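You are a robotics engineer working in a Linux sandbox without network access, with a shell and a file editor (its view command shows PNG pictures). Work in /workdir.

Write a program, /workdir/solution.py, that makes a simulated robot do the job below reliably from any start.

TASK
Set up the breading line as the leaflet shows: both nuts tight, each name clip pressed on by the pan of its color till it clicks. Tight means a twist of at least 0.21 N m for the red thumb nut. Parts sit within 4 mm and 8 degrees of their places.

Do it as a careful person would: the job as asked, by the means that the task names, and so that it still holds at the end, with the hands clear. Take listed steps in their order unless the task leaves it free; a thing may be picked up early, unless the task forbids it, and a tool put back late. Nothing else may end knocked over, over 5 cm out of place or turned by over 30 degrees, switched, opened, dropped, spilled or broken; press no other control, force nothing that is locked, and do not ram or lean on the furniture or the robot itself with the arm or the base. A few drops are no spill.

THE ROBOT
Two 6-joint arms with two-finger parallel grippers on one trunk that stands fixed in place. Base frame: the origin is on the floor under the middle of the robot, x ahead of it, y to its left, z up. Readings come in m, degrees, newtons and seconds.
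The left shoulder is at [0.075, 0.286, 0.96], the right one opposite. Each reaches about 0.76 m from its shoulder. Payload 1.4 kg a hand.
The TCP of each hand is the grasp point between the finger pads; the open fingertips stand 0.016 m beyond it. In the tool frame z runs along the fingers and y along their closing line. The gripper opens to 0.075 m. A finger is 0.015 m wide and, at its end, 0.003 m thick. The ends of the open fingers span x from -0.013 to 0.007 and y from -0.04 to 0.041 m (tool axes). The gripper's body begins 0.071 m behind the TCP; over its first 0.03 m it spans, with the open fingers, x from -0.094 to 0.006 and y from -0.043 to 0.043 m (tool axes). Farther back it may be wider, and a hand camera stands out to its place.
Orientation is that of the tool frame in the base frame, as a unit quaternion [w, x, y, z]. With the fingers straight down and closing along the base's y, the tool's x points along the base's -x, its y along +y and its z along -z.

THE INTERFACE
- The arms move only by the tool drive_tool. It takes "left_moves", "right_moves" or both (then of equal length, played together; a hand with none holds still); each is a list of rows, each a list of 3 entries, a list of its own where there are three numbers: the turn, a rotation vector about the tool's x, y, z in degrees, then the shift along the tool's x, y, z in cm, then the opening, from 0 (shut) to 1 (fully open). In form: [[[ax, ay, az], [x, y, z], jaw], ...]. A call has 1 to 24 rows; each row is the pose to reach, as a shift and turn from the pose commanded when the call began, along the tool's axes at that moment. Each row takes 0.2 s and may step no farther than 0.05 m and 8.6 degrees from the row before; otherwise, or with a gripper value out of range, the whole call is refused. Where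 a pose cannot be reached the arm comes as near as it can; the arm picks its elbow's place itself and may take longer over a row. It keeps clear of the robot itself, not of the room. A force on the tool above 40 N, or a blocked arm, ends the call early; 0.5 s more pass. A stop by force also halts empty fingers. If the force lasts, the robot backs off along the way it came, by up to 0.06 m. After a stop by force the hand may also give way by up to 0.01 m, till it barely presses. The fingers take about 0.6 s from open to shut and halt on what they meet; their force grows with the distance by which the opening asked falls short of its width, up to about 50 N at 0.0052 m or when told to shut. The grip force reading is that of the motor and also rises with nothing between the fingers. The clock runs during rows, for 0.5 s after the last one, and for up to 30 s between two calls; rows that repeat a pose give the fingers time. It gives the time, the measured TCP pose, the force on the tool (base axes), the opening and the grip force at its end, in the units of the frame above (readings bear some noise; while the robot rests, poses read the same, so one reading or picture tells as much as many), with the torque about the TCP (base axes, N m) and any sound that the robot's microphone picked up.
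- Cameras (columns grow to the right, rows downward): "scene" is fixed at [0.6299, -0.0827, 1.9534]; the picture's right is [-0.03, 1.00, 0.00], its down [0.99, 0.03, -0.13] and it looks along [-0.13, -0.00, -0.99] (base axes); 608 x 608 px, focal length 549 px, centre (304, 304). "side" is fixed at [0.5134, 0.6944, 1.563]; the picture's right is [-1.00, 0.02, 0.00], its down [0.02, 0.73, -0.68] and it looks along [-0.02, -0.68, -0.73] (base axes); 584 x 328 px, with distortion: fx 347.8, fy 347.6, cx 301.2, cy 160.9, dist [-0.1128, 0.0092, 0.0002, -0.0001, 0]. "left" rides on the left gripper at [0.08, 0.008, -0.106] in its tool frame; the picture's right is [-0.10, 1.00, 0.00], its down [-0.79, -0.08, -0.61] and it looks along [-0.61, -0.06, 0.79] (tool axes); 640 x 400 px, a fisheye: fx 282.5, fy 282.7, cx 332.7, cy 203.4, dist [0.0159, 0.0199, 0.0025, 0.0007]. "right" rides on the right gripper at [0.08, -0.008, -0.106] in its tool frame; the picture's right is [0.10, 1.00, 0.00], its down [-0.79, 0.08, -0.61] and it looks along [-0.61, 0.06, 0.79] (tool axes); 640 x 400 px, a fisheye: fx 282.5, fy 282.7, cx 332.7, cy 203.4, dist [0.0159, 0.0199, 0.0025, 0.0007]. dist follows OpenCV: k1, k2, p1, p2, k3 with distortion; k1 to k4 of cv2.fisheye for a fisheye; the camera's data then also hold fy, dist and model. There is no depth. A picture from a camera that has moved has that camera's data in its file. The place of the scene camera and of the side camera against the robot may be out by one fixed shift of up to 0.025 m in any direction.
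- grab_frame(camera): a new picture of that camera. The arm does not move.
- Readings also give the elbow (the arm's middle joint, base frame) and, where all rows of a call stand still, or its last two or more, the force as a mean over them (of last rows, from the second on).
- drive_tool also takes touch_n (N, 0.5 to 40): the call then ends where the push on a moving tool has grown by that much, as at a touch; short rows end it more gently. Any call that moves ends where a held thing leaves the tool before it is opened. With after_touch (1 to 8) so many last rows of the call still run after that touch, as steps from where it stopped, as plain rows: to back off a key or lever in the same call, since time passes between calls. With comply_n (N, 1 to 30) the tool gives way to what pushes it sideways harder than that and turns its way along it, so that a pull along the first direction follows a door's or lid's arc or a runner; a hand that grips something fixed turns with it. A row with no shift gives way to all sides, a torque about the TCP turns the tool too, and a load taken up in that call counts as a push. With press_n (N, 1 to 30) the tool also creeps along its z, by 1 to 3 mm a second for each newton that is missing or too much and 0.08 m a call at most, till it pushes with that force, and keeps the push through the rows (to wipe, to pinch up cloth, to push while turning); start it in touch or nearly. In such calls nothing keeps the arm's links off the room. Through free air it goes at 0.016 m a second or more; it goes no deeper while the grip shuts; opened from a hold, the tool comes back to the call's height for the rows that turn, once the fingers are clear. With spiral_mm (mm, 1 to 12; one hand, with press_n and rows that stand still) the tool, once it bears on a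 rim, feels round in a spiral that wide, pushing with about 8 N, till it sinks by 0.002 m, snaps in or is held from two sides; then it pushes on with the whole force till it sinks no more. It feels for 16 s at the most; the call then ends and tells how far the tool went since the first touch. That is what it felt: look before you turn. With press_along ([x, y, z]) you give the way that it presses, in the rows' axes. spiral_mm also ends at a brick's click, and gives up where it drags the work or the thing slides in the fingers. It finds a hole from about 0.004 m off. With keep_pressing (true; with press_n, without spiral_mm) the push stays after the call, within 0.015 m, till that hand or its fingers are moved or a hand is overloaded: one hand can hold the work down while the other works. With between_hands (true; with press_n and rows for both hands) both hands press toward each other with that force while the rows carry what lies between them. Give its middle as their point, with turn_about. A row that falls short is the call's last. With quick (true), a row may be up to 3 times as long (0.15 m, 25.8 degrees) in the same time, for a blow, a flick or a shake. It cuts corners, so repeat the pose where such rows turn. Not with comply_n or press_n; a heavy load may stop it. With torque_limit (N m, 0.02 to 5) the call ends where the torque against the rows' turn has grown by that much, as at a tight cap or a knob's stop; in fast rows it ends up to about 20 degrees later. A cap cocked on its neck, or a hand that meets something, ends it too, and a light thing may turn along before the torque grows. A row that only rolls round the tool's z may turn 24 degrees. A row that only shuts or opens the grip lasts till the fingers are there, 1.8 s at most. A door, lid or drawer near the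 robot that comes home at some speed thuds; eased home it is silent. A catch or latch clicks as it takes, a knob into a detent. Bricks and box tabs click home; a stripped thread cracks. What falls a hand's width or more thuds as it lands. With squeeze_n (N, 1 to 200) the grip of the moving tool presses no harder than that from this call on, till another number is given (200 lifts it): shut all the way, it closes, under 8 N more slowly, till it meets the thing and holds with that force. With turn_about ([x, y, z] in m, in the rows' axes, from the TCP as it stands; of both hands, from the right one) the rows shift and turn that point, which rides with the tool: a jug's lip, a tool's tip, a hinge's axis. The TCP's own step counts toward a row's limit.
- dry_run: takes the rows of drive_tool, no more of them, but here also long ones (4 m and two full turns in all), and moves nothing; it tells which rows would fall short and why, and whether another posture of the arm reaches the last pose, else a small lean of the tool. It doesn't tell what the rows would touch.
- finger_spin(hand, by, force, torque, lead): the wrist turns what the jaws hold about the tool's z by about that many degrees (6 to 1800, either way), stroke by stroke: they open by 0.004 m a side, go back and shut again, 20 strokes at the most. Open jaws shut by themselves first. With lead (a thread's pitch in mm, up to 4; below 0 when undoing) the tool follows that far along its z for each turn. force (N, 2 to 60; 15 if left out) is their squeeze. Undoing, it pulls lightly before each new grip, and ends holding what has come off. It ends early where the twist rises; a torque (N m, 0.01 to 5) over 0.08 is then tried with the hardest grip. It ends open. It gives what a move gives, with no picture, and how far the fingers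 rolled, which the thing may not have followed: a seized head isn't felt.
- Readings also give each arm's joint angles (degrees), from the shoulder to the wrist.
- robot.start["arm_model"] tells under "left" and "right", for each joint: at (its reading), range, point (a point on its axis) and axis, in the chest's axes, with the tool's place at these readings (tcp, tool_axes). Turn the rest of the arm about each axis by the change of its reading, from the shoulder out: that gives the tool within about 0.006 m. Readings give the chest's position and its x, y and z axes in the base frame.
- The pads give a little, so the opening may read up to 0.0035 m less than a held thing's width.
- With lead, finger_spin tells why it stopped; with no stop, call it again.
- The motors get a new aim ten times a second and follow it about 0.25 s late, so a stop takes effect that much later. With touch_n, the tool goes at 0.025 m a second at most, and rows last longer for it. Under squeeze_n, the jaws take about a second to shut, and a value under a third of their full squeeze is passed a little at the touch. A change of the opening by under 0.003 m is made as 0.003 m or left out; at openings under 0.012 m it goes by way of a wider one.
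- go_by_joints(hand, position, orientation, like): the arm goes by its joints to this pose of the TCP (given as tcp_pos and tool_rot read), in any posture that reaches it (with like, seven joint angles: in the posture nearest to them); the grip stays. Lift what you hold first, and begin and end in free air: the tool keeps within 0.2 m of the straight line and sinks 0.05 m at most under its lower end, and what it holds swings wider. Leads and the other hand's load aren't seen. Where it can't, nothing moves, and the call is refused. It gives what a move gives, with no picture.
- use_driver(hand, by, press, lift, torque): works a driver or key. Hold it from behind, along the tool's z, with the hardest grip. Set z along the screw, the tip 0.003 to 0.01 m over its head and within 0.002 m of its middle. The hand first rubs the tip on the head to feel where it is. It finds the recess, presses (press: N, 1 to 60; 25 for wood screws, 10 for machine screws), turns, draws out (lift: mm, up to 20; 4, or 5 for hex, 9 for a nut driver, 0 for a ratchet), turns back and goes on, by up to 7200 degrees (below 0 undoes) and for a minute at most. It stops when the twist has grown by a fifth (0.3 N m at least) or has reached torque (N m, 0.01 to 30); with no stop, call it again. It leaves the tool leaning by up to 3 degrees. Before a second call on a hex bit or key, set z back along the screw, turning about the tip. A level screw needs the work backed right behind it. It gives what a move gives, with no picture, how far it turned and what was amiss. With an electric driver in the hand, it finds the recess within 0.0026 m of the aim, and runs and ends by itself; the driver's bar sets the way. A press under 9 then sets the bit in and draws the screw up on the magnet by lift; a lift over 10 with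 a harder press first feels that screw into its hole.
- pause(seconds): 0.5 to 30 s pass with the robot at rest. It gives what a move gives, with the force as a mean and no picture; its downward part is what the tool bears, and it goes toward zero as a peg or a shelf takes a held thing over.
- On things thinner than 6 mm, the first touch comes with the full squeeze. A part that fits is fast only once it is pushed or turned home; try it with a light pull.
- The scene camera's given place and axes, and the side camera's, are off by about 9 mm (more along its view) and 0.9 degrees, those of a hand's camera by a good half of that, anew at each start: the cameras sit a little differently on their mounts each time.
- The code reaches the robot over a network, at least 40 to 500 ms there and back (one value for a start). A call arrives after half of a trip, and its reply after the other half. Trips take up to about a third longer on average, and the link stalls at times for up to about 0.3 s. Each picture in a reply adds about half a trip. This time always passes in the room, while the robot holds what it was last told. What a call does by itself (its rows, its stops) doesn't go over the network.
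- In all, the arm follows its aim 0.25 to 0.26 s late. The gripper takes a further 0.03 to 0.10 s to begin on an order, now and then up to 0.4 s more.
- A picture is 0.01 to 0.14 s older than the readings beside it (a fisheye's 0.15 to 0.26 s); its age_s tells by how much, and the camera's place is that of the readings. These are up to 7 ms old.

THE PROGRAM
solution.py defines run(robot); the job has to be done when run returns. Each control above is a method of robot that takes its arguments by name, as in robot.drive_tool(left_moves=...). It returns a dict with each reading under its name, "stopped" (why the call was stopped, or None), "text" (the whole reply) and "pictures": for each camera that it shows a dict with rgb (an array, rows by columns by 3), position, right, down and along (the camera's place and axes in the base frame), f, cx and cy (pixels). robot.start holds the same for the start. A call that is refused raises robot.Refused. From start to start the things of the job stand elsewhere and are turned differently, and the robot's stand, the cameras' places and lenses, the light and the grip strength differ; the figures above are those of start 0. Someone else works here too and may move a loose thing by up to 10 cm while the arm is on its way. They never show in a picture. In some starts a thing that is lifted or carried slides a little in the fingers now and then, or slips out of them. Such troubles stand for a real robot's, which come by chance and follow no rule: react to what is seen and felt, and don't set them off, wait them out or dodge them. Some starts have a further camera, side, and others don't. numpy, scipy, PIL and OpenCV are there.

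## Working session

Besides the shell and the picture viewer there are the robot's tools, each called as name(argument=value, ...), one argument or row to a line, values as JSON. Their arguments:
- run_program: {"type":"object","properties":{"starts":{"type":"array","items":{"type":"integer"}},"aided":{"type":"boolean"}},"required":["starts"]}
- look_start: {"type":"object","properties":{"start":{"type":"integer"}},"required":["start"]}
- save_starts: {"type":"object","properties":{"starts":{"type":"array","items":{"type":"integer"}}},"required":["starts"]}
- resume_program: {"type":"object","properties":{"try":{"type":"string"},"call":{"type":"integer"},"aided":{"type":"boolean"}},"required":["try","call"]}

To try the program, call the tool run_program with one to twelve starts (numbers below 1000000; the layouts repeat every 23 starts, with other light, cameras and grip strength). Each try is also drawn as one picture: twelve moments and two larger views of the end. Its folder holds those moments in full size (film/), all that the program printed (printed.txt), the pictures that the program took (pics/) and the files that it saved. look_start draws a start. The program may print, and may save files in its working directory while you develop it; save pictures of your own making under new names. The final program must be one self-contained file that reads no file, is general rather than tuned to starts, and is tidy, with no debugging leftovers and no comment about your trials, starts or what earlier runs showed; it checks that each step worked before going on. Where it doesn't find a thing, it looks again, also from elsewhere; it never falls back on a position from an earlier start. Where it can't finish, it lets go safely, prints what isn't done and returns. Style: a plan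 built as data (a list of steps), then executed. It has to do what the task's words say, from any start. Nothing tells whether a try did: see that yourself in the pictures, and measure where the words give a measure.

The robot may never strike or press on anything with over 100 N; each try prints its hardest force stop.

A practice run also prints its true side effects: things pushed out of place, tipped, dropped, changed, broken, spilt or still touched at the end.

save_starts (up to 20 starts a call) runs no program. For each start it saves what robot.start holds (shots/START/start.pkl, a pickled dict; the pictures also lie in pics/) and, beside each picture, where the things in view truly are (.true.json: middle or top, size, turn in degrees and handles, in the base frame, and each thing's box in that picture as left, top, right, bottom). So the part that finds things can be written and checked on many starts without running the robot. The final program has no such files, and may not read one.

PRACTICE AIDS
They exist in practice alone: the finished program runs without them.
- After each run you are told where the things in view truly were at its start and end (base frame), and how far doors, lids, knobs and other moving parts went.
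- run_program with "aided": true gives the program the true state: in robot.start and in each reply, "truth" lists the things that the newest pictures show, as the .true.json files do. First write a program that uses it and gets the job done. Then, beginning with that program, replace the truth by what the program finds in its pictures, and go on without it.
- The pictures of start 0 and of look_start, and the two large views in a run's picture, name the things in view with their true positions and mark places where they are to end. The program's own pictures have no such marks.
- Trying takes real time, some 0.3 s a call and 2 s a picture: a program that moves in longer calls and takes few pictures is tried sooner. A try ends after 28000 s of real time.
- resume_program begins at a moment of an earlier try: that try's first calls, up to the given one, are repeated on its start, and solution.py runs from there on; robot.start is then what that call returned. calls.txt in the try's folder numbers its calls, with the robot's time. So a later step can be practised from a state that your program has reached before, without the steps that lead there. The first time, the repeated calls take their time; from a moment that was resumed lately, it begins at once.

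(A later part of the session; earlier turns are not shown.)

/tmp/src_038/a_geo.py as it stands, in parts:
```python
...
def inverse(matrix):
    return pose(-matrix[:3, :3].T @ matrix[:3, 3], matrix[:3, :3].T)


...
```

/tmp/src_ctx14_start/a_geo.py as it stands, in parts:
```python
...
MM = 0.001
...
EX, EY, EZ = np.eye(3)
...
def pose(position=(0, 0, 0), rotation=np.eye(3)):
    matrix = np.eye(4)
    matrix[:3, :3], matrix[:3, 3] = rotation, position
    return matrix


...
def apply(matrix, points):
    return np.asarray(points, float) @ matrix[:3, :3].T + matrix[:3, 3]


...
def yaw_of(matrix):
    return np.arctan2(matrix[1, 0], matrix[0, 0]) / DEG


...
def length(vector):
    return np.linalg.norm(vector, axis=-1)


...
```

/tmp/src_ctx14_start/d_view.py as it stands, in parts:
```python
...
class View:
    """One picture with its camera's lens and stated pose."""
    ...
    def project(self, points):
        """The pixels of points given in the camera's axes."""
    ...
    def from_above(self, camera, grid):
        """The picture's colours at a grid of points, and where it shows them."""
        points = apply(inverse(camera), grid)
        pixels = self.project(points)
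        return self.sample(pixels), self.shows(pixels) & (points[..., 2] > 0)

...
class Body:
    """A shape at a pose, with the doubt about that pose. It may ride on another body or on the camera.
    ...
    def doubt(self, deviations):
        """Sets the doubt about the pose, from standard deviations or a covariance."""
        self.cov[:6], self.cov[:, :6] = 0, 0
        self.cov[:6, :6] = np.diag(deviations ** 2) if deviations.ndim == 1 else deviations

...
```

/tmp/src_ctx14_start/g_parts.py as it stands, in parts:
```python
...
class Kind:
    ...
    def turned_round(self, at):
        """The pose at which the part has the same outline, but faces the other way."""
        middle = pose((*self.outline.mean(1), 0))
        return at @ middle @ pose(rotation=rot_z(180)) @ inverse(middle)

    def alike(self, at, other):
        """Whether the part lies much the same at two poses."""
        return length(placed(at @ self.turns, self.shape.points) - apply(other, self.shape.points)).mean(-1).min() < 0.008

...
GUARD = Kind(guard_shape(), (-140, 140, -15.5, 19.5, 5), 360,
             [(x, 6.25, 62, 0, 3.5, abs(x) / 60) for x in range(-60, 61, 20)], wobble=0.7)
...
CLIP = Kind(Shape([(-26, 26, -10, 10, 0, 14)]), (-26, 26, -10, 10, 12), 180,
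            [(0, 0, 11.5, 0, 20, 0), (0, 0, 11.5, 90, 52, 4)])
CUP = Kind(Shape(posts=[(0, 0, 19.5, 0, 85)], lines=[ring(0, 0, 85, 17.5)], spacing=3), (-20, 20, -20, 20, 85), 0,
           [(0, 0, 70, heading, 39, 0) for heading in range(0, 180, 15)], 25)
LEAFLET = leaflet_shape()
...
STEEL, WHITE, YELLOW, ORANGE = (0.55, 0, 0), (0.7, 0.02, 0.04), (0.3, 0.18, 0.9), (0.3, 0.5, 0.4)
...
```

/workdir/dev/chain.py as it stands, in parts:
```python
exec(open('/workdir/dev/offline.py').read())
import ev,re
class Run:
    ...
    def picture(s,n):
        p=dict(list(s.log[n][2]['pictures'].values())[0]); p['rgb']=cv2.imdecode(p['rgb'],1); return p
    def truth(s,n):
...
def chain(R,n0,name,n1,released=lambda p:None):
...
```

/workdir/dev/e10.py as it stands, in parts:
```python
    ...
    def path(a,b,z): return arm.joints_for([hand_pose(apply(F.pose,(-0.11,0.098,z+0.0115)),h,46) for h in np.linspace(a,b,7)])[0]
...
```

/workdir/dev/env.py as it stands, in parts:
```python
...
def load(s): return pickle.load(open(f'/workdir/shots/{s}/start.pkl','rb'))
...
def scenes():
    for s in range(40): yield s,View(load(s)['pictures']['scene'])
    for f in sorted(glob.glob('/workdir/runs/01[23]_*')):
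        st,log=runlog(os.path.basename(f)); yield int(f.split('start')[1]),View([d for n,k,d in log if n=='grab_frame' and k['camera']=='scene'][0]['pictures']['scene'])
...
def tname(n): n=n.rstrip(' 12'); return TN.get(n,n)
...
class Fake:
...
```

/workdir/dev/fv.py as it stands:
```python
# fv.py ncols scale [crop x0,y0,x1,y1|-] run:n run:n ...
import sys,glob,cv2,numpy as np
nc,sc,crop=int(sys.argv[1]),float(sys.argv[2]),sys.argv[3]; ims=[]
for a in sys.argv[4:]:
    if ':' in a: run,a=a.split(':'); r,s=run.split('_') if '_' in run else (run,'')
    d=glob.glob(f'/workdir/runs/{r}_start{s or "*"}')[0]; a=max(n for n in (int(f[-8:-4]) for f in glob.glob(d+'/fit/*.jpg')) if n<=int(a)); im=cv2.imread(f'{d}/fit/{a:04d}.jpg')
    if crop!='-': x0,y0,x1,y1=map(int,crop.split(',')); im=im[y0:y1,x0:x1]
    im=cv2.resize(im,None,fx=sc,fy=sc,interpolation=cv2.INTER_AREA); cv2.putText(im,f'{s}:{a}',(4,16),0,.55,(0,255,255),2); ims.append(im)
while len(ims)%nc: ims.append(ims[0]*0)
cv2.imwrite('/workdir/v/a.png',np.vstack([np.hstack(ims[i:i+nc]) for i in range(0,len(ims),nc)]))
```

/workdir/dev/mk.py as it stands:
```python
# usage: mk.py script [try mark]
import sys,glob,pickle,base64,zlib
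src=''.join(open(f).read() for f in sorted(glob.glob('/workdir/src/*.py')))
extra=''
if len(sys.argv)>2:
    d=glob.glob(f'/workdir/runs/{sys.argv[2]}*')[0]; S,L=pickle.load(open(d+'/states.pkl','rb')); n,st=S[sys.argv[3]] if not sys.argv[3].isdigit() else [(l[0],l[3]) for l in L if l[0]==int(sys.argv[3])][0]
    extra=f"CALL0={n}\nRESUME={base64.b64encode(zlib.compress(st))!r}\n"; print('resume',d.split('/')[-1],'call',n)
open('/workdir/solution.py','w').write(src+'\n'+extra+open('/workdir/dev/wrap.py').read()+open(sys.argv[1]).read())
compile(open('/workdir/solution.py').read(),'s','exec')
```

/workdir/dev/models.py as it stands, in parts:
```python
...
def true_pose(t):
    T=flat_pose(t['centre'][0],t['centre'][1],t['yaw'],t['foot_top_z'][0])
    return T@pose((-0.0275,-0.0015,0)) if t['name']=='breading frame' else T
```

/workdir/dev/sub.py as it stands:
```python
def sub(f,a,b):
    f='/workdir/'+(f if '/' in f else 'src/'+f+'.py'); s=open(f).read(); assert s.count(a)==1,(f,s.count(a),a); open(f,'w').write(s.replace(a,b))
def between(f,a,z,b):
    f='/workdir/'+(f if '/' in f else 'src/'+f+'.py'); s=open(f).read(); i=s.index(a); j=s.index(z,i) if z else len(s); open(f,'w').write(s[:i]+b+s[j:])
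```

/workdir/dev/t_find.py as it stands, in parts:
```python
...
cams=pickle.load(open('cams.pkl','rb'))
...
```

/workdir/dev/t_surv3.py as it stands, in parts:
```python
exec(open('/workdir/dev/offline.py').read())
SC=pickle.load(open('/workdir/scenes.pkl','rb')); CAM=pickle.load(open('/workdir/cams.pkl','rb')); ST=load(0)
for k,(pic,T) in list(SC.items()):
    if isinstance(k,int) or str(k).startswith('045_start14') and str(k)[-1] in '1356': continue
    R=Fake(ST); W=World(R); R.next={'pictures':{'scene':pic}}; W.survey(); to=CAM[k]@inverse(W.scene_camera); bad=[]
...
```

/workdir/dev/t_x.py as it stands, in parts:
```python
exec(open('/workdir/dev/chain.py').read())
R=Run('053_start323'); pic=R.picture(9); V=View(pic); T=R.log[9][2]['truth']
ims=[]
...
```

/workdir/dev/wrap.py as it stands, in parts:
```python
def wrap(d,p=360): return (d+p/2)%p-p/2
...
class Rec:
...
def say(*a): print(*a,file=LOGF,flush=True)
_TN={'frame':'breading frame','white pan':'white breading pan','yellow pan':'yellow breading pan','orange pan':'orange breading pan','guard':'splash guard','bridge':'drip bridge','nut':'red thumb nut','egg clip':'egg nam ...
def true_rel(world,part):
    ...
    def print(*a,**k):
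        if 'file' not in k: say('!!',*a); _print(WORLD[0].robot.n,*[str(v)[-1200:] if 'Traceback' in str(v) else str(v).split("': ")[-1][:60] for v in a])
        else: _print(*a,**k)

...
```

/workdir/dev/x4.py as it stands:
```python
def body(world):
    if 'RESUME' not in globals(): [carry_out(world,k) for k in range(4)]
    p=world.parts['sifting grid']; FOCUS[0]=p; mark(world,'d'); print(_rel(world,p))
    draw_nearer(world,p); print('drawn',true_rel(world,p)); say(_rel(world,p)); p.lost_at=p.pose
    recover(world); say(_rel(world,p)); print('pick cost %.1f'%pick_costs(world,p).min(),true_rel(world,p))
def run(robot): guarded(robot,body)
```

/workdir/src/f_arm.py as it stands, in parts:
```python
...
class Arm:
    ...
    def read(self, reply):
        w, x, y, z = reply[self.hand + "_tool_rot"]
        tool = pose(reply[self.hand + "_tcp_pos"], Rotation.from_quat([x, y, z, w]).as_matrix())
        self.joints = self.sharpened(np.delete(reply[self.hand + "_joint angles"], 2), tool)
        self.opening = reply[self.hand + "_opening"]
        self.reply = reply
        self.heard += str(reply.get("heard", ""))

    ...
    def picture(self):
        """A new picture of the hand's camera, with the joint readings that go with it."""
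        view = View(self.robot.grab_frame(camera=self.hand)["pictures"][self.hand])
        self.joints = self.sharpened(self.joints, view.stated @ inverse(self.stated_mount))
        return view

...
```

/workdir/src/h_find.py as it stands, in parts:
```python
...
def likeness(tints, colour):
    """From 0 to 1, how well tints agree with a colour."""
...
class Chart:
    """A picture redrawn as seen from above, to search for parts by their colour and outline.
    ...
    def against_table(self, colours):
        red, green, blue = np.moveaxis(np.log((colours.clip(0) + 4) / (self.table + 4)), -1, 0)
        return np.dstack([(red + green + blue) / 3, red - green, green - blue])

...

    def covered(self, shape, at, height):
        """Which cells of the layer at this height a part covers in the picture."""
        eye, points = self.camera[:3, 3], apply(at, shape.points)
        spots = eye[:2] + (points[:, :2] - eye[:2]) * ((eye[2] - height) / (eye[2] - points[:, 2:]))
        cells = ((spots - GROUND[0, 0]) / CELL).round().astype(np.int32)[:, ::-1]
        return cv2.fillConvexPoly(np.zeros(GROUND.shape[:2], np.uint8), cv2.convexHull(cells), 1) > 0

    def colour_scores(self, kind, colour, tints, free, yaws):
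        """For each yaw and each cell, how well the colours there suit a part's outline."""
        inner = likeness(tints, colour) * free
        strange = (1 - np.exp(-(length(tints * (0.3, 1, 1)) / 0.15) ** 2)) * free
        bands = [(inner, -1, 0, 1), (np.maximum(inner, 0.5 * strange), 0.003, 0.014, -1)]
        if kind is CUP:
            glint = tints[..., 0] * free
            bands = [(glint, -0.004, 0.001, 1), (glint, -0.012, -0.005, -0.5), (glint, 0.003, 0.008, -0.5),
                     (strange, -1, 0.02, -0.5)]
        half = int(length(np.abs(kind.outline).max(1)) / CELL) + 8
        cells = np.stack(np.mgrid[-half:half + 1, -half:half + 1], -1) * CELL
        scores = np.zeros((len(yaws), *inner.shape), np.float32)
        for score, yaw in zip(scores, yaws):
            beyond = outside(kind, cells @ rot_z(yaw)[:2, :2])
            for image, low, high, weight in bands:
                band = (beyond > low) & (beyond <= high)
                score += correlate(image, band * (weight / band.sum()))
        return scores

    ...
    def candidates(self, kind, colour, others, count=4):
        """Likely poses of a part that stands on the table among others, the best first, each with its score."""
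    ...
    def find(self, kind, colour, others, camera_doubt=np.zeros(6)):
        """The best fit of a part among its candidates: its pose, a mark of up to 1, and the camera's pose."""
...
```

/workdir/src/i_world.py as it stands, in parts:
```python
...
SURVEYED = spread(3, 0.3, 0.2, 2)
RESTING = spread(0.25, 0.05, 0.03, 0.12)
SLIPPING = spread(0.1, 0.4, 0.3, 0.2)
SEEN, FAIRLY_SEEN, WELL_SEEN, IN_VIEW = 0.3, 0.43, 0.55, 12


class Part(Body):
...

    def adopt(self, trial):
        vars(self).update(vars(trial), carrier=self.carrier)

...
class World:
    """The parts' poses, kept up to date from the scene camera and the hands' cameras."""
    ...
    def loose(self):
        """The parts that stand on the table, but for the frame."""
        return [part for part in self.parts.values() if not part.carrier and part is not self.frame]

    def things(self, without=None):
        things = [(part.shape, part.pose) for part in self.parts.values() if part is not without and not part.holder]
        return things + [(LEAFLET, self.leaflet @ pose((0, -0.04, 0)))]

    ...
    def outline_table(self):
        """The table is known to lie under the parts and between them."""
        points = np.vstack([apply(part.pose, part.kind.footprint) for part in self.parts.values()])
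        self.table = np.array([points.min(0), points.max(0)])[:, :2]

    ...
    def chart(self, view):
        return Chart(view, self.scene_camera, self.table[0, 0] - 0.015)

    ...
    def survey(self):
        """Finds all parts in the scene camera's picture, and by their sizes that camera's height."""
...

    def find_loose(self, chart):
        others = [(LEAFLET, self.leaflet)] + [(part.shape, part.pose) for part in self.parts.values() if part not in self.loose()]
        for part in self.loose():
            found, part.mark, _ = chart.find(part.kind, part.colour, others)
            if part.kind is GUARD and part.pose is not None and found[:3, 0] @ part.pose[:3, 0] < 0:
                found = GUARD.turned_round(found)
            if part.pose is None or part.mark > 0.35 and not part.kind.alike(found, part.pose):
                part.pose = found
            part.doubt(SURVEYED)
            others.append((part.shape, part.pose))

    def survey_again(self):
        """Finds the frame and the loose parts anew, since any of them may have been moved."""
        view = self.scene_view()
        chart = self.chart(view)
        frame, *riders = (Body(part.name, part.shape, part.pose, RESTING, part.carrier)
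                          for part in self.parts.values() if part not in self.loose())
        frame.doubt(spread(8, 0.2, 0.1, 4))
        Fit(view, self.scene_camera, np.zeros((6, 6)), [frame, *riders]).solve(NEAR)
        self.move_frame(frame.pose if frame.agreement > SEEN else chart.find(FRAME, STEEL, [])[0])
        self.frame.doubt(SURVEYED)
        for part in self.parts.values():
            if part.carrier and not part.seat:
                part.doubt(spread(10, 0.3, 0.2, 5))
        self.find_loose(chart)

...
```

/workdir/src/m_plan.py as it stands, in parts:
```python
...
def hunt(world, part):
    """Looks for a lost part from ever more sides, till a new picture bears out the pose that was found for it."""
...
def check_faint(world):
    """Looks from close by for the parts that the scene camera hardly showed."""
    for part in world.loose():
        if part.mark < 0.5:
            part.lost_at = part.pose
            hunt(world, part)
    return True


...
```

View /workdir/v/a.png

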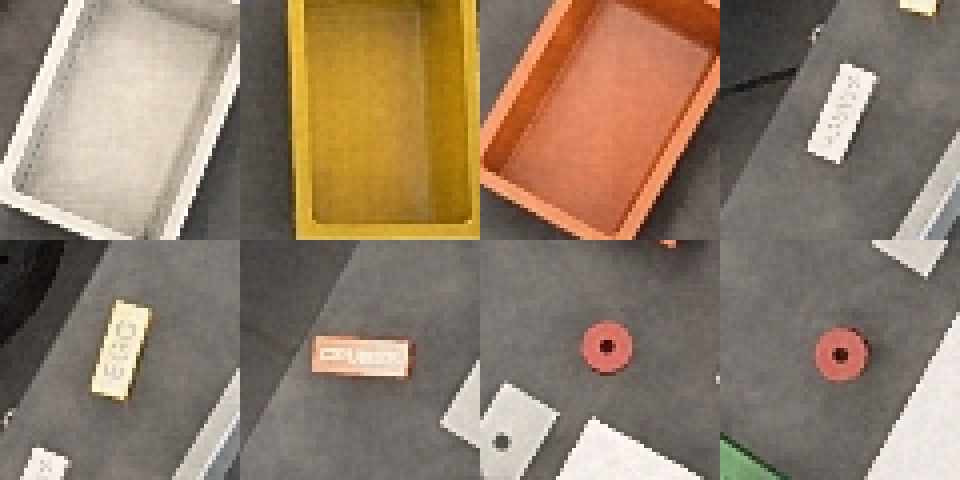

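```bash
cd /workdir && export OMP_NUM_THREADS=1 OPENBLAS_NUM_THREADS=1 && cp -r src /tmp/src_ctx15_start && python - <<'E'
exec(open('/workdir/dev/sub.py').read())
sub('h_find','''        """For each yaw and each cell, how well the colours there suit a part's outline."""
        inner = likeness(tints, colour) * free
''','''        """For each yaw and each cell, how well the colours there suit a part's outline.
        Glare on its label can take nearly all colour from a clip, so any clip's colour will do for one."""
        shades = (WHITE, YELLOW, ORANGE) if kind is CLIP else (colour,)
        inner = np.max([likeness(tints, shade) for shade in shades], 0) * free
''')
sub('h_find','''    def covered(self, shape, at, height):''','''    def chroma(self, kind, at):
        """The mean colour, without brightness, of a part's top at a pose."""
        colours, _ = self.view.from_above(self.camera, apply(at, kind.footprint + EZ * kind.face_height)[None])
        return self.against_table(colours).mean((0, 1))[1:]

    def covered(self, shape, at, height):''')
between('i_world','    def find_loose(self, chart):','    def survey_again(self):','''    def find_loose(self, chart):
        """Finds the loose parts. Those of one kind are told apart by their colours and by where they last were."""
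        def mismatch(part, at, mark):
            stayed = part.pose is not None and part.kind.alike(at, part.pose)
            return (length(chart.chroma(part.kind, at) - part.colour[1:]) ** 2 - stayed) * (mark > FAINT)

        others = [(LEAFLET, self.leaflet)] + [(part.shape, part.pose) for part in self.mounted()]
        for kind, parts in itertools.groupby(self.loose(), lambda part: part.kind):
            parts, finds = list(parts), []
            for part in parts:
                finds.append(chart.find(kind, part.colour, others + [(kind.shape, at) for at, _ in finds])[:2])
            finds = min(itertools.permutations(finds), key=lambda order: sum(map(mismatch, parts, *zip(*order))))
            for part, (at, mark) in zip(parts, finds):
                part.found_at(at, mark)
            others += [(part.shape, part.pose) for part in parts]

''')
sub('i_world','''    def adopt(self, trial):''','''    def found_at(self, at, mark):
        """Takes in where the scene camera shows the part. That camera cannot tell which way the guard faces."""
        if self.kind is GUARD and self.pose is not None and at[:3, 0] @ self.pose[:3, 0] < 0:
            at = GUARD.turned_round(at)
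        if self.pose is None or mark > FAINT and not self.kind.alike(at, self.pose):
            self.pose = at
        self.mark = mark
        self.doubt(SURVEYED)

    def adopt(self, trial):''')
sub('i_world','''SEEN, FAIRLY_SEEN, WELL_SEEN, IN_VIEW = 0.3, 0.43, 0.55, 12
''','''SEEN, FAIRLY_SEEN, WELL_SEEN, IN_VIEW = 0.3, 0.43, 0.55, 12
FAINT, PLAIN = 0.35, 0.5
''')
sub('i_world','''    def things(self, without=None):''','''    def mounted(self):
        """The frame and the parts that ride on it."""
        return [part for part in self.parts.values() if part not in self.loose()]

    def things(self, without=None):''')
sub('i_world','''        frame, *riders = (Body(part.name, part.shape, part.pose, RESTING, part.carrier)
                          for part in self.parts.values() if part not in self.loose())
''','''        frame, *riders = (Body(part.name, part.shape, part.pose, RESTING, part.carrier) for part in self.mounted())
''')
sub('i_world','''        points = np.vstack([apply(part.pose, part.kind.footprint) for part in self.parts.values()])
''','''        points = np.vstack([apply(part.pose, part.kind.footprint) for part in self.parts.values() if part.mark > PLAIN])
''')
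sub('m_plan','''        if part.mark < 0.5:
            part.lost_at = part.pose
            hunt(world, part)
    return True
''','''        if part.mark < PLAIN:
            part.lost_at = part.pose
            hunt(world, part)
    return True
''')
E
cat > dev/t_surv4.py <<'E'
exec(open('/workdir/dev/chain.py').read())
SC=pickle.load(open('/workdir/scenes.pkl','rb')); CAM=pickle.load(open('/workdir/cams.pkl','rb')); ST=load(0)
items=[(k,v) for k,v in SC.items() if not(isinstance(k,int) or str(k).startswith('045_start14') and str(k)[-1] in '1356')]
if not os.path.exists('/workdir/scenes2.pkl'):
    more=[]
    for t in ['053_start323']+[d.split('/')[-1] for d in sorted(glob.glob('/workdir/runs/050_*'))]:
        try: R=Run(t); n=min(n for n,l in R.log.items() if l[0]=='grab_frame' and l[1]['camera']=='scene'); more.append((t,(R.picture(n),R.log[n][2]['truth'])))
        except Exception as e: print(t,e)
    pickle.dump(more,open('/workdir/scenes2.pkl','wb'))
items=pickle.load(open('/workdir/scenes2.pkl','rb'))+items
for k,(pic,T) in items[int(sys.argv[1])::int(sys.argv[2])]:
    R=Fake(ST); W=World(R); R.next={'pictures':{'scene':pic}}; W.survey(); bad=[]
    f=true_pose([o for o in T if o['name']=='breading frame'][0]); to=f@inverse(W.frame.pose)
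    for p in W.parts.values():
        c=[o for o in T if o['name']==tname(p.name)]
        if not c: bad.append((p.name,'hidden')); continue
        at=to@p.pose; o=min(c,key=lambda o:length(true_pose(o)[:2,3]-at[:2,3])); e=length(true_pose(o)[:2,3]-at[:2,3]); y=abs(wrap(yaw_of(at)-yaw_of(true_pose(o)),180 if p.kind is GUARD else p.kind.period or 1))
        if e>.02 or y>8 or p.mark<.5: bad.append((p.name,int(e/MM),int(y),round(float(p.mark),2)))
    ch=Chart(View(pic),W.scene_camera); cl=[p for p in W.parts.values() if p.kind is CLIP]; C=[ch.chroma(CLIP,p.pose) for p in cl]
    costs=sorted(sum(length(c-p.colour[1:])**2 for c,p in zip(o,cl)) for o in itertools.permutations(C))
    bog=ch.find(CLIP,WHITE,W.things())[1]
    print(str(k)[-6:],bad,' '.join('%.2f'%p.mark for p in cl),' '.join('(%.2f %.2f)'%tuple(c) for c in C),'margin %.2f bogus %.2f'%(costs[1]-costs[0],bog),flush=True)
E
sed -i 's/^import ev,re/import ev,re,os/' dev/chain.py; (timeout 100 python dev/t_surv4.py 0 100; timeout 460 python dev/t_surv4.py 1 2 > /tmp/s1.txt & timeout 460 python dev/t_surv4.py 2 2 > /tmp/s2.txt; wait; cat /tmp/s1.txt /tmp/s2.txt)
```

```text
050_start299 [Errno 2] No such file or directory: '/workdir/runs/050_start299/states.pkl'
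050_start316 [Errno 2] No such file or directory: '/workdir/runs/050_start316/states.pkl'
art323 [] 0.86 0.83 0.86 (0.01 0.09) (0.12 0.08) (-0.01 -0.03) margin 0.08 bogus 0.21
art302 [] 0.76 0.79 0.88 (0.01 0.54) (0.14 0.18) (-0.03 -0.01) margin 0.30 bogus 0.39
art306 [] 0.70 0.72 0.89 (0.06 0.38) (0.21 0.17) (0.01 0.04) margin 0.29 bogus 0.48
art313 [] 0.84 0.81 0.83 (0.10 0.72) (0.39 0.36) (0.00 0.05) margin 0.55 bogus 0.55
art318 [] 0.89 0.82 0.92 (0.20 0.72) (0.47 0.36) (0.03 0.04) margin 0.53 bogus 0.28
art320 [] 0.88 0.84 0.90 (0.20 0.90) (0.46 0.35) (0.03 0.04) margin 0.64 bogus 0.46
art117 [] 0.90 0.87 0.82 (0.13 0.76) (0.43 0.38) (0.04 0.05) margin 0.58 bogus 0.52
art121 [] 0.84 0.79 0.85 (0.17 0.88) (0.45 0.39) (0.03 0.06) margin 0.64 bogus 0.20
art124 [] 0.84 0.82 0.86 (0.07 0.51) (0.35 0.28) (0.04 0.05) margin 0.41 bogus 0.52
art127 [] 0.77 0.81 0.90 (0.15 0.39) (0.38 0.20) (0.03 0.03) margin 0.34 bogus 0.25
art130 [] 0.83 0.85 0.84 (0.10 0.70) (0.30 0.26) (-0.02 0.00) margin 0.49 bogus 0.21
art133 [] 0.86 0.85 0.91 (0.17 0.75) (0.41 0.32) (0.03 0.05) margin 0.56 bogus 0.32
art140 [] 0.84 0.83 0.91 (0.07 0.48) (0.26 0.20) (0.00 0.02) margin 0.38 bogus 0.30
art142 [('egg clip', 231, 67, 0.79), ('crumbs clip', 276, 30, 0.4)] 0.79 0.40 0.82 (0.10 0.10) (0.01 0.00) (0.00 0.01) margin 0.00 bogus 0.69
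art145 [] 0.73 0.76 0.76 (-0.03 0.49) (0.14 0.22) (-0.07 -0.02) margin 0.37 bogus 0.48
art147 [] 0.73 0.80 0.73 (0.03 0.53) (0.26 0.23) (-0.03 -0.01) margin 0.44 bogus 0.32
art303 [] 0.74 0.81 0.94 (0.07 0.28) (0.17 0.10) (0.03 0.04) margin 0.19 bogus 0.36
art309 [] 0.78 0.86 0.81 (0.21 0.80) (0.46 0.36) (0.04 0.05) margin 0.60 bogus 0.41
art317 [] 0.91 0.80 0.85 (0.19 0.85) (0.46 0.42) (0.04 0.06) margin 0.61 bogus 0.39
art319 [] 0.87 0.88 0.86 (0.15 0.65) (0.36 0.28) (0.01 0.04) margin 0.50 bogus 0.25
art321 [] 0.86 0.83 0.88 (0.15 0.88) (0.43 0.35) (0.03 0.05) margin 0.60 bogus 0.28
art120 [] 0.73 0.78 0.95 (0.10 0.29) (0.26 0.15) (0.02 0.05) margin 0.25 bogus 0.00
art123 [] 0.88 0.85 0.89 (0.18 0.75) (0.42 0.28) (0.03 0.03) margin 0.55 bogus 0.38
art126 [] 0.87 0.86 0.90 (0.07 0.54) (0.33 0.27) (0.01 0.00) margin 0.44 bogus 0.13
art128 [] 0.76 0.80 0.89 (0.08 0.56) (0.28 0.20) (-0.01 0.02) margin 0.41 bogus 0.38
art131 [] 0.87 0.86 0.93 (0.12 0.67) (0.35 0.29) (0.01 0.03) margin 0.52 bogus 0.19
art134 [] 0.90 0.84 0.93 (0.17 0.61) (0.45 0.39) (0.03 0.03) margin 0.40 bogus 0.33
art141 [] 0.82 0.79 0.89 (0.05 0.60) (0.30 0.30) (0.00 0.03) margin 0.46 bogus 0.42
art143 [] 0.75 0.83 0.94 (0.03 0.37) (0.21 0.18) (-0.01 0.01) margin 0.30 bogus 0.31
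art146 [] 0.83 0.77 0.94 (0.13 0.46) (0.25 0.16) (0.03 0.04) margin 0.30 bogus 0.30
art148 [] 0.81 0.80 0.93 (0.07 0.43) (0.31 0.20) (-0.00 0.02) margin 0.38 bogus 0.19
```

```bash
cd /workdir && export OMP_NUM_THREADS=1 OPENBLAS_NUM_THREADS=1 && cat > dev/t_x.py <<'E'
exec(open('/workdir/dev/chain.py').read())
SC=dict(pickle.load(open('/workdir/scenes.pkl','rb'))); SC.update(pickle.load(open('/workdir/scenes2.pkl','rb'))); ST=load(0); ims=[]
for k in [k for k in SC if str(k)[-3:] in ('142','313','117','306')]:
    pic,T=SC[k]; R=Fake(ST); W=World(R); R.next={'pictures':{'scene':pic}}; W.survey(); V=View(pic); ch=Chart(V,W.scene_camera); im=V.rgb.copy()
    b=ch.find(CLIP,WHITE,W.things()); print(k,b[0][:2,3].round(2),b[1],[(a[:2,3].round(2),round(float(s),2)) for a,s in ch.candidates(CLIP,WHITE,[(p.shape,p.pose) for p in W.parts.values() if p.kind not in (CLIP,CUP)]+[(LEAFLET,W.leaflet)],6)])
    for at,c in [(p.pose,(0,255,0)) for p in W.parts.values() if p.kind is CLIP]+[(b[0],(255,0,255))]:
        cv2.circle(im,tuple(V.project(apply(inverse(W.scene_camera),at[:3,3])).round().astype(int).tolist()),18,c,1)
    ims.append(im[60:500])
cv2.imwrite('/workdir/v/a.png',np.vstack([np.hstack(ims[:2]),np.hstack(ims[2:4])])[...,::-1])
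E
python dev/t_x.py
```

```text
117 [ 0.29 -0.18] 0.5827123424481604 [(array([0.44, 0.18]), 0.9), (array([0.44, 0.12]), 0.75), (array([0.44, 0.03]), 0.73), (array([0.45, 0.77]), 0.54), (array([0.29, 0.68]), 0.53), (array([ 0.29, -0.18]), 0.53)]
042_start117 [ 0.2  -0.58] 0.5174311900883436 [(array([0.44, 0.18]), 0.9), (array([0.44, 0.03]), 0.8), (array([0.44, 0.12]), 0.77), (array([ 0.18, -0.59]), 0.61), (array([ 0.21, -0.71]), 0.59), (array([ 0.18, -0.62]), 0.49)]
044_start142 [0.37 0.18] 0.6885209733369096 [(array([0.38, 0.11]), 0.87), (array([ 0.37, -0.05]), 0.64), (array([ 0.43, -0.32]), 0.59), (array([0.4 , 0.08]), 0.29), (array([0.37, 0.18]), 0.28), (array([0.36, 0.13]), 0.25)]
050_start306 [ 0.46 -0.1 ] 0.47529609130883893 [(array([ 0.4 , -0.01]), 0.91), (array([ 0.4 , -0.17]), 0.49), (array([0.4 , 0.06]), 0.4), (array([ 0.45, -0.1 ]), 0.36), (array([ 0.41, -0.03]), 0.27), (array([ 0.45, -0.07]), 0.22)]
050_start313 [ 0.19 -0.64] 0.554914249776113 [(array([0.4, 0.1]), 0.89), (array([0.34, 0.14]), 0.87), (array([0.4 , 0.03]), 0.72), (array([ 0.18, -0.64]), 0.66), (array([0.35, 0.17]), 0.3), (array([ 0.17, -0.61]), 0.29)]
```

View /workdir/v/a.png

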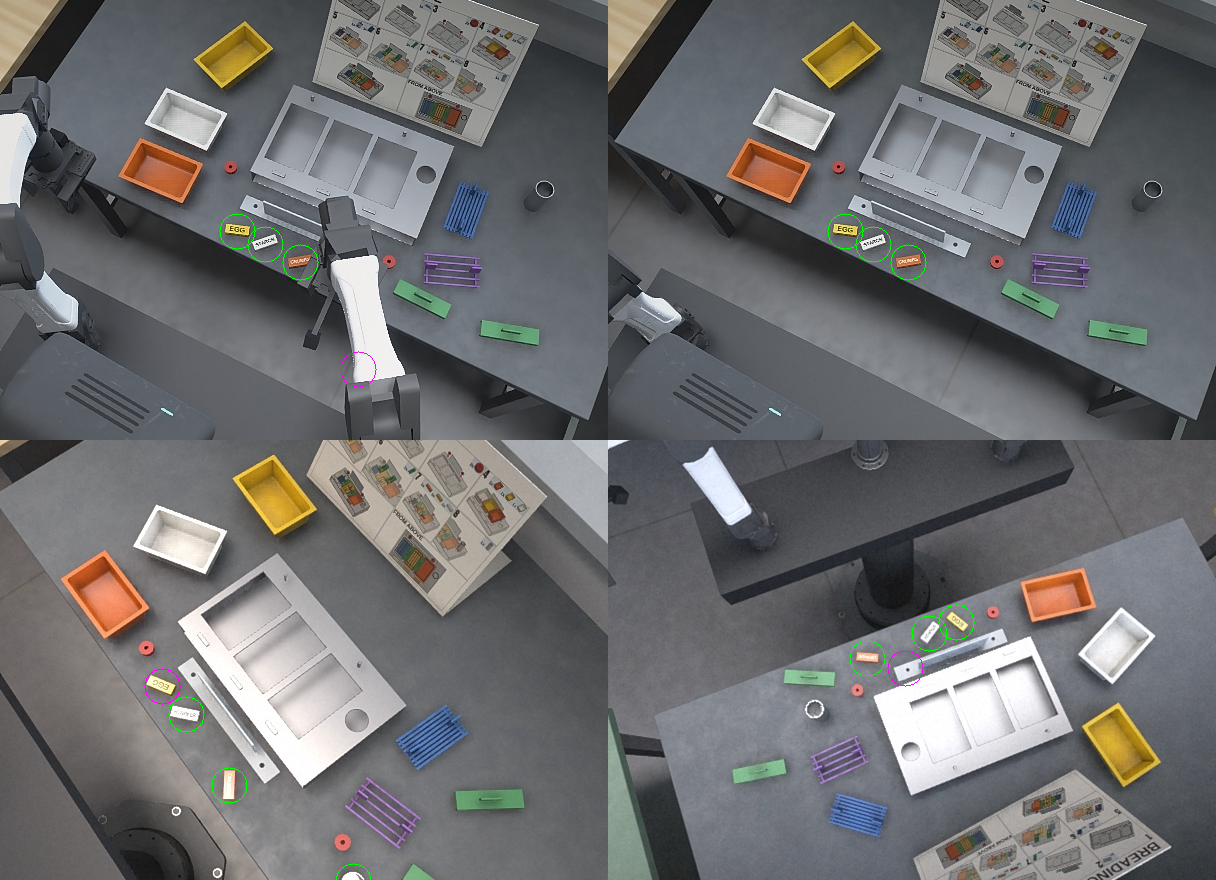

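```bash
cd /workdir && export OMP_NUM_THREADS=1 OPENBLAS_NUM_THREADS=1 && python - <<'E'
exec(open('/workdir/dev/sub.py').read())
between('h_find','''        """For each yaw and each cell, how well the colours there suit a part's outline.''','        strange = ','''        """For each yaw and each cell, how well the colours there suit a part's outline.
        Glare on its label can take nearly all colour from a clip, so any clip's colour will do, or mere brightness."""
        inner = likeness(tints, colour) * free
        if kind is CLIP:
            inner = np.max([likeness(tints, YELLOW), likeness(tints, ORANGE), likeness(tints * EX, WHITE)], 0) * free
''')
between('i_world','    def found_at(self, at, mark):','    def adopt(self, trial):','''    def may_be(self, at, mark):
        """Whether a find could be this part. The farther from its last place, the plainer it has to show."""
        return self.pose is None or mark > FAINT + length((at - self.pose)[:2, 3])

    def found_at(self, at, mark):
        """Takes in where the scene camera shows the part. That camera cannot tell which way the guard faces."""
        if self.kind is GUARD and self.pose is not None and at[:3, 0] @ self.pose[:3, 0] < 0:
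            at = GUARD.turned_round(at)
        if self.pose is None or self.may_be(at, mark) and not self.kind.alike(at, self.pose):
            self.pose = at
        self.mark = mark
        self.doubt(SURVEYED)

''')
sub('i_world','''            return (length(chart.chroma(part.kind, at) - part.colour[1:]) ** 2 - stayed) * (mark > FAINT)
''','''            return (length(chart.chroma(part.kind, at) - part.colour[1:]) ** 2 - 1 - stayed) * part.may_be(at, mark)
''')
E
(timeout 560 python dev/t_surv4.py 1 2 > /tmp/s1.txt & timeout 560 python dev/t_surv4.py 0 2 > /tmp/s2.txt; wait; cat /tmp/s1.txt /tmp/s2.txt | sed 's/([^)]*) ([^)]*) ([^)]*) margin/m/; s/bogus/b/' | paste - - )
```

```text
art302 [] 0.81 0.87 0.91 m 0.30 b 0.38	art306 [] 0.75 0.77 0.87 m 0.29 b 0.47
art313 [] 0.84 0.84 0.82 m 0.55 b 0.55	art318 [] 0.90 0.83 0.90 m 0.53 b 0.28
art320 [] 0.88 0.85 0.88 m 0.64 b 0.46	art117 [] 0.90 0.89 0.81 m 0.58 b 0.51
art121 [] 0.84 0.80 0.84 m 0.64 b 0.15	art124 [] 0.86 0.86 0.85 m 0.41 b 0.52
art127 [] 0.88 0.85 0.88 m 0.34 b 0.25	art130 [] 0.83 0.89 0.85 m 0.49 b 0.20
art133 [] 0.86 0.87 0.89 m 0.56 b 0.32	art140 [] 0.88 0.88 0.90 m 0.38 b 0.30
art142 [] 0.84 0.83 0.81 m 0.16 b 0.35	art145 [] 0.79 0.82 0.84 m 0.37 b 0.48
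art147 [] 0.75 0.84 0.77 m 0.44 b 0.32	art323 [] 0.85 0.87 0.90 m 0.08 b 0.40
art303 [] 0.89 0.90 0.92 m 0.19 b 0.35	art309 [] 0.78 0.87 0.80 m 0.60 b 0.36
art317 [] 0.91 0.81 0.83 m 0.61 b 0.39	art319 [] 0.87 0.92 0.84 m 0.50 b 0.25
art321 [] 0.86 0.83 0.86 m 0.60 b 0.28	art120 [] 0.90 0.90 0.93 m 0.25 b 0.00
art123 [] 0.88 0.88 0.87 m 0.55 b 0.38	art126 [] 0.90 0.90 0.89 m 0.44 b 0.26
art128 [] 0.77 0.85 0.89 m 0.41 b 0.38	art131 [] 0.87 0.89 0.92 m 0.52 b 0.19
art134 [] 0.92 0.86 0.92 m 0.40 b 0.33	art141 [] 0.83 0.83 0.87 m 0.46 b 0.41
art143 [] 0.83 0.88 0.93 m 0.30 b 0.28	art146 [] 0.87 0.87 0.92 m 0.30 b 0.21
art148 [] 0.85 0.84 0.92 m 0.38 b 0.22	
```

```bash
cd /workdir && export OMP_NUM_THREADS=1 OPENBLAS_NUM_THREADS=1 && cat dev/t_person.py && python dev/mk.py dev/x4.py 053_start323 d
```

```text
import pickle,glob,numpy as np,sys
for d in sorted(sum([glob.glob(f'/workdir/runs/{r}_start*') for r in sys.argv[1:]],[])):
    try: st,log=pickle.load(open(d+'/log.pkl','rb'))
    except Exception: continue
    log=[l for l in log if l[0]!='note']; last={}; tcp={}; n0=len(open(d+'/calls.txt').read().strip().split('\n'))-len(log)
    for k,(n,a,r) in enumerate(log):
        old=dict(tcp)
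        for h in('left','right'):
            if h+'_tcp_pos' in r: tcp[h]=np.array(r[h+'_tcp_pos'])
        by={}
        for o in r.get('truth') or []: by.setdefault(o['name'],[]).append(o)
        for name,L in by.items():
            if name in last and len(last[name][1])>=len(L) and old:
                for o in L:
                    p=min(last[name][1],key=lambda p:np.linalg.norm(np.subtract(p['centre'],o['centre']))); m=np.subtract(o['centre'],p['centre'])
                    d0=min(np.linalg.norm(t-p['centre']) for t in old.values()); d1=min(np.linalg.norm(t-o['centre']) for t in tcp.values())
                    if np.linalg.norm(m)>.025 and min(d0,d1)>.09 and name!='breading frame' and k-last[name][0]<3:
                        print(d.split('/')[-1],n0+k+1,'%.0fs'%r.get('time_s',0),name,p['centre'],m.round(3),'yaw',p['yaw'],o['yaw'],'d %.2f %.2f'%(d0,d1))
            if len(L)>=len(last.get(name,(0,[]))[1]) : last[name]=(k,L)
resume 053_start323 call 157
```

resume_program(
  try="053_start323",
  call=157,
  aided=true,
)

```text
start 323: the program ran to its end; ended at 572 s after 33 calls; force stops 0; side effects: none; picture: runs/054_start323/film.png
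truly, at the start (base frame, m): breading frame middle [0.603, -0.205, 0.778], turned -91.0 degrees; white breading pan middle [0.579, 0.123, 0.765], turned 6.0 degrees; yellow breading pan middle [0.766, 0.255, 0.765], turned 29.0 degrees; orange breading pan middle [0.432, 0.171, 0.765], turned -1.0 degrees; sifting grid middle [0.804, -0.425, 0.761], turned -23.0 degrees; draining grid middle [0.595, -0.55, 0.761], turned 169.0 degrees; drip bridge middle [0.435, -0.434, 0.755], turned 86.0 degrees; drip bridge middle [0.42, -0.58, 0.755], turned 13.0 degrees; fork cup middle [0.495, -0.629, 0.782], turned -169.0 degrees; splash guard middle [0.443, -0.149, 0.777], turned -92.0 degrees; starch name clip middle [0.366, -0.165, 0.747], turned -83.0 degrees; egg name clip middle [0.369, -0.072, 0.747], turned 103.0 degrees; crumbs name clip middle [0.366, -0.276, 0.747], turned 25.0 degrees; red thumb nut middle [0.473, 0.034, 0.748], turned 137.0 degrees; red thumb nut middle [0.437, -0.346, 0.748], turned 158.0 degrees
truly, at the end (base frame, m): breading frame middle [0.442, -0.203, 0.778], turned -89.0 degrees; white breading pan middle [0.579, 0.123, 0.765], turned 6.0 degrees; yellow breading pan middle [0.766, 0.255, 0.765], turned 29.0 degrees; orange breading pan middle [0.432, 0.171, 0.765], turned -1.0 degrees; sifting grid middle [0.749, -0.421, 0.761], turned -24.0 degrees; draining grid middle [0.595, -0.55, 0.761], turned 169.0 degrees; drip bridge middle [0.435, -0.434, 0.755], turned 86.0 degrees; drip bridge middle [0.42, -0.58, 0.755], turned 13.0 degrees; fork cup middle [0.495, -0.629, 0.782], turned -169.0 degrees; splash guard middle [0.458, -0.322, 0.835], turned -169.0 degrees; starch name clip middle [0.352, -0.606, 0.747], turned 91.0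 degrees; egg name clip middle [0.142, -0.069, 0.056], turned 73.0 degrees; crumbs name clip middle [0.354, -0.499, 0.747], turned -88.0 degrees; red thumb nut middle [0.473, 0.034, 0.748], turned 137.0 degrees; red thumb nut middle [0.494, -0.513, 0.748], turned 113.0 degrees
157 sifting grid (252.5 360.4 z0.8 yaw-113.2 tilt0.5) 0.00/0 
173 drawn TRUE(251 305 z0 yaw65 tilt0)
190 Traceback (most recent call last):
  File "solution.py", line 2363, in guarded
    try: body(world)
         ~~~~^^^^^^^
  File "solution.py", line 2440, in body
    recover(world); say(_rel(world,p)); print('pick cost %.1f'%pick_costs(world,p).min(),true_rel(world,p))
    ~~~~~~~^^^^^^^
  File "solution.py", line 2392, in g
    r=f(*a,**k)
  File "solution.py", line 2130, in recover
    hunt(world, part)
    ~~~~^^^^^^^^^^^^^
  File "solution.py", line 2392, in g
    r=f(*a,**k)
  File "solution.py", line 2080, in hunt
    raise Trouble(f"the {part.name} is nowhere to be seen")
<run_path>.Trouble: the sifting grid is nowhere to be seen
```

```bash
cd /workdir && cat runs/054_start323/trace.txt | tail -32 | cut -c1-170; ls runs/054_start323/fit; python dev/fv.py 2 0.6 - $(ls runs/054_start323/fit | tail -4 | sed 's/.jpg//; s/^0*/054_323:/')
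```

```text
 182  518s   look_down_on -> 
 182  518s    lay sifting grid (255 307 z6 yaw56 tilt22)
             look 184 [ 6.  -1.4  9.3 -1.  -2.   0.2] frame 0.66/391 sifting grid 0.76/581
 184  527s   look_down_on -> 
 184  527s    lay sifting grid (240 306 z21 yaw68 tilt0)
             look 186 [ 0.4  0.6  0.   0.2 -0.5  0.1] frame 0.62/425 sifting grid 0.76/581
 186  539s   look_down_on -> 
 186  539s    lay sifting grid (259 305 z8 yaw59 tilt21)
             look 188 [ 2.1  0.  -1.9  0.3 -0.   0.1] frame 0.66/401 sifting grid 0.76/581
 188  553s   look_down_on -> 
 188  553s    lay sifting grid (246 310 z7 yaw-132 tilt23)
             look 190 [-1.3  0.9 -2.1  0.9 -0.1 -0.2] frame 0.66/385 sifting grid 0.76/581
 190  572s   look_down_on -> 
 190  572s    lay sifting grid (253 305 z8 yaw-122 tilt24)
!! Traceback (most recent call last):
  File "solution.py", line 2363, in guarded
    try: body(world)
         ~~~~^^^^^^^
  File "solution.py", line 2440, in body
    recover(world); say(_rel(world,p)); print('pick cost %.1f'%pick_costs(world,p).min(),true_rel(world,p))
    ~~~~~~~^^^^^^^
  File "solution.py", line 2392, in g
    r=f(*a,**k)
  File "solution.py", line 2130, in recover
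    hunt(world, part)
    ~~~~^^^^^^^^^^^^^
  File "solution.py", line 2392, in g
    r=f(*a,**k)
  File "solution.py", line 2080, in hunt
    raise Trouble(f"the {part.name} is nowhere to be seen")
<run_path>.Trouble: the sifting grid is nowhere to be seen

0160.jpg
0166.jpg
0169.jpg
0182.jpg
0184.jpg
0186.jpg
0188.jpg
0190.jpg
```

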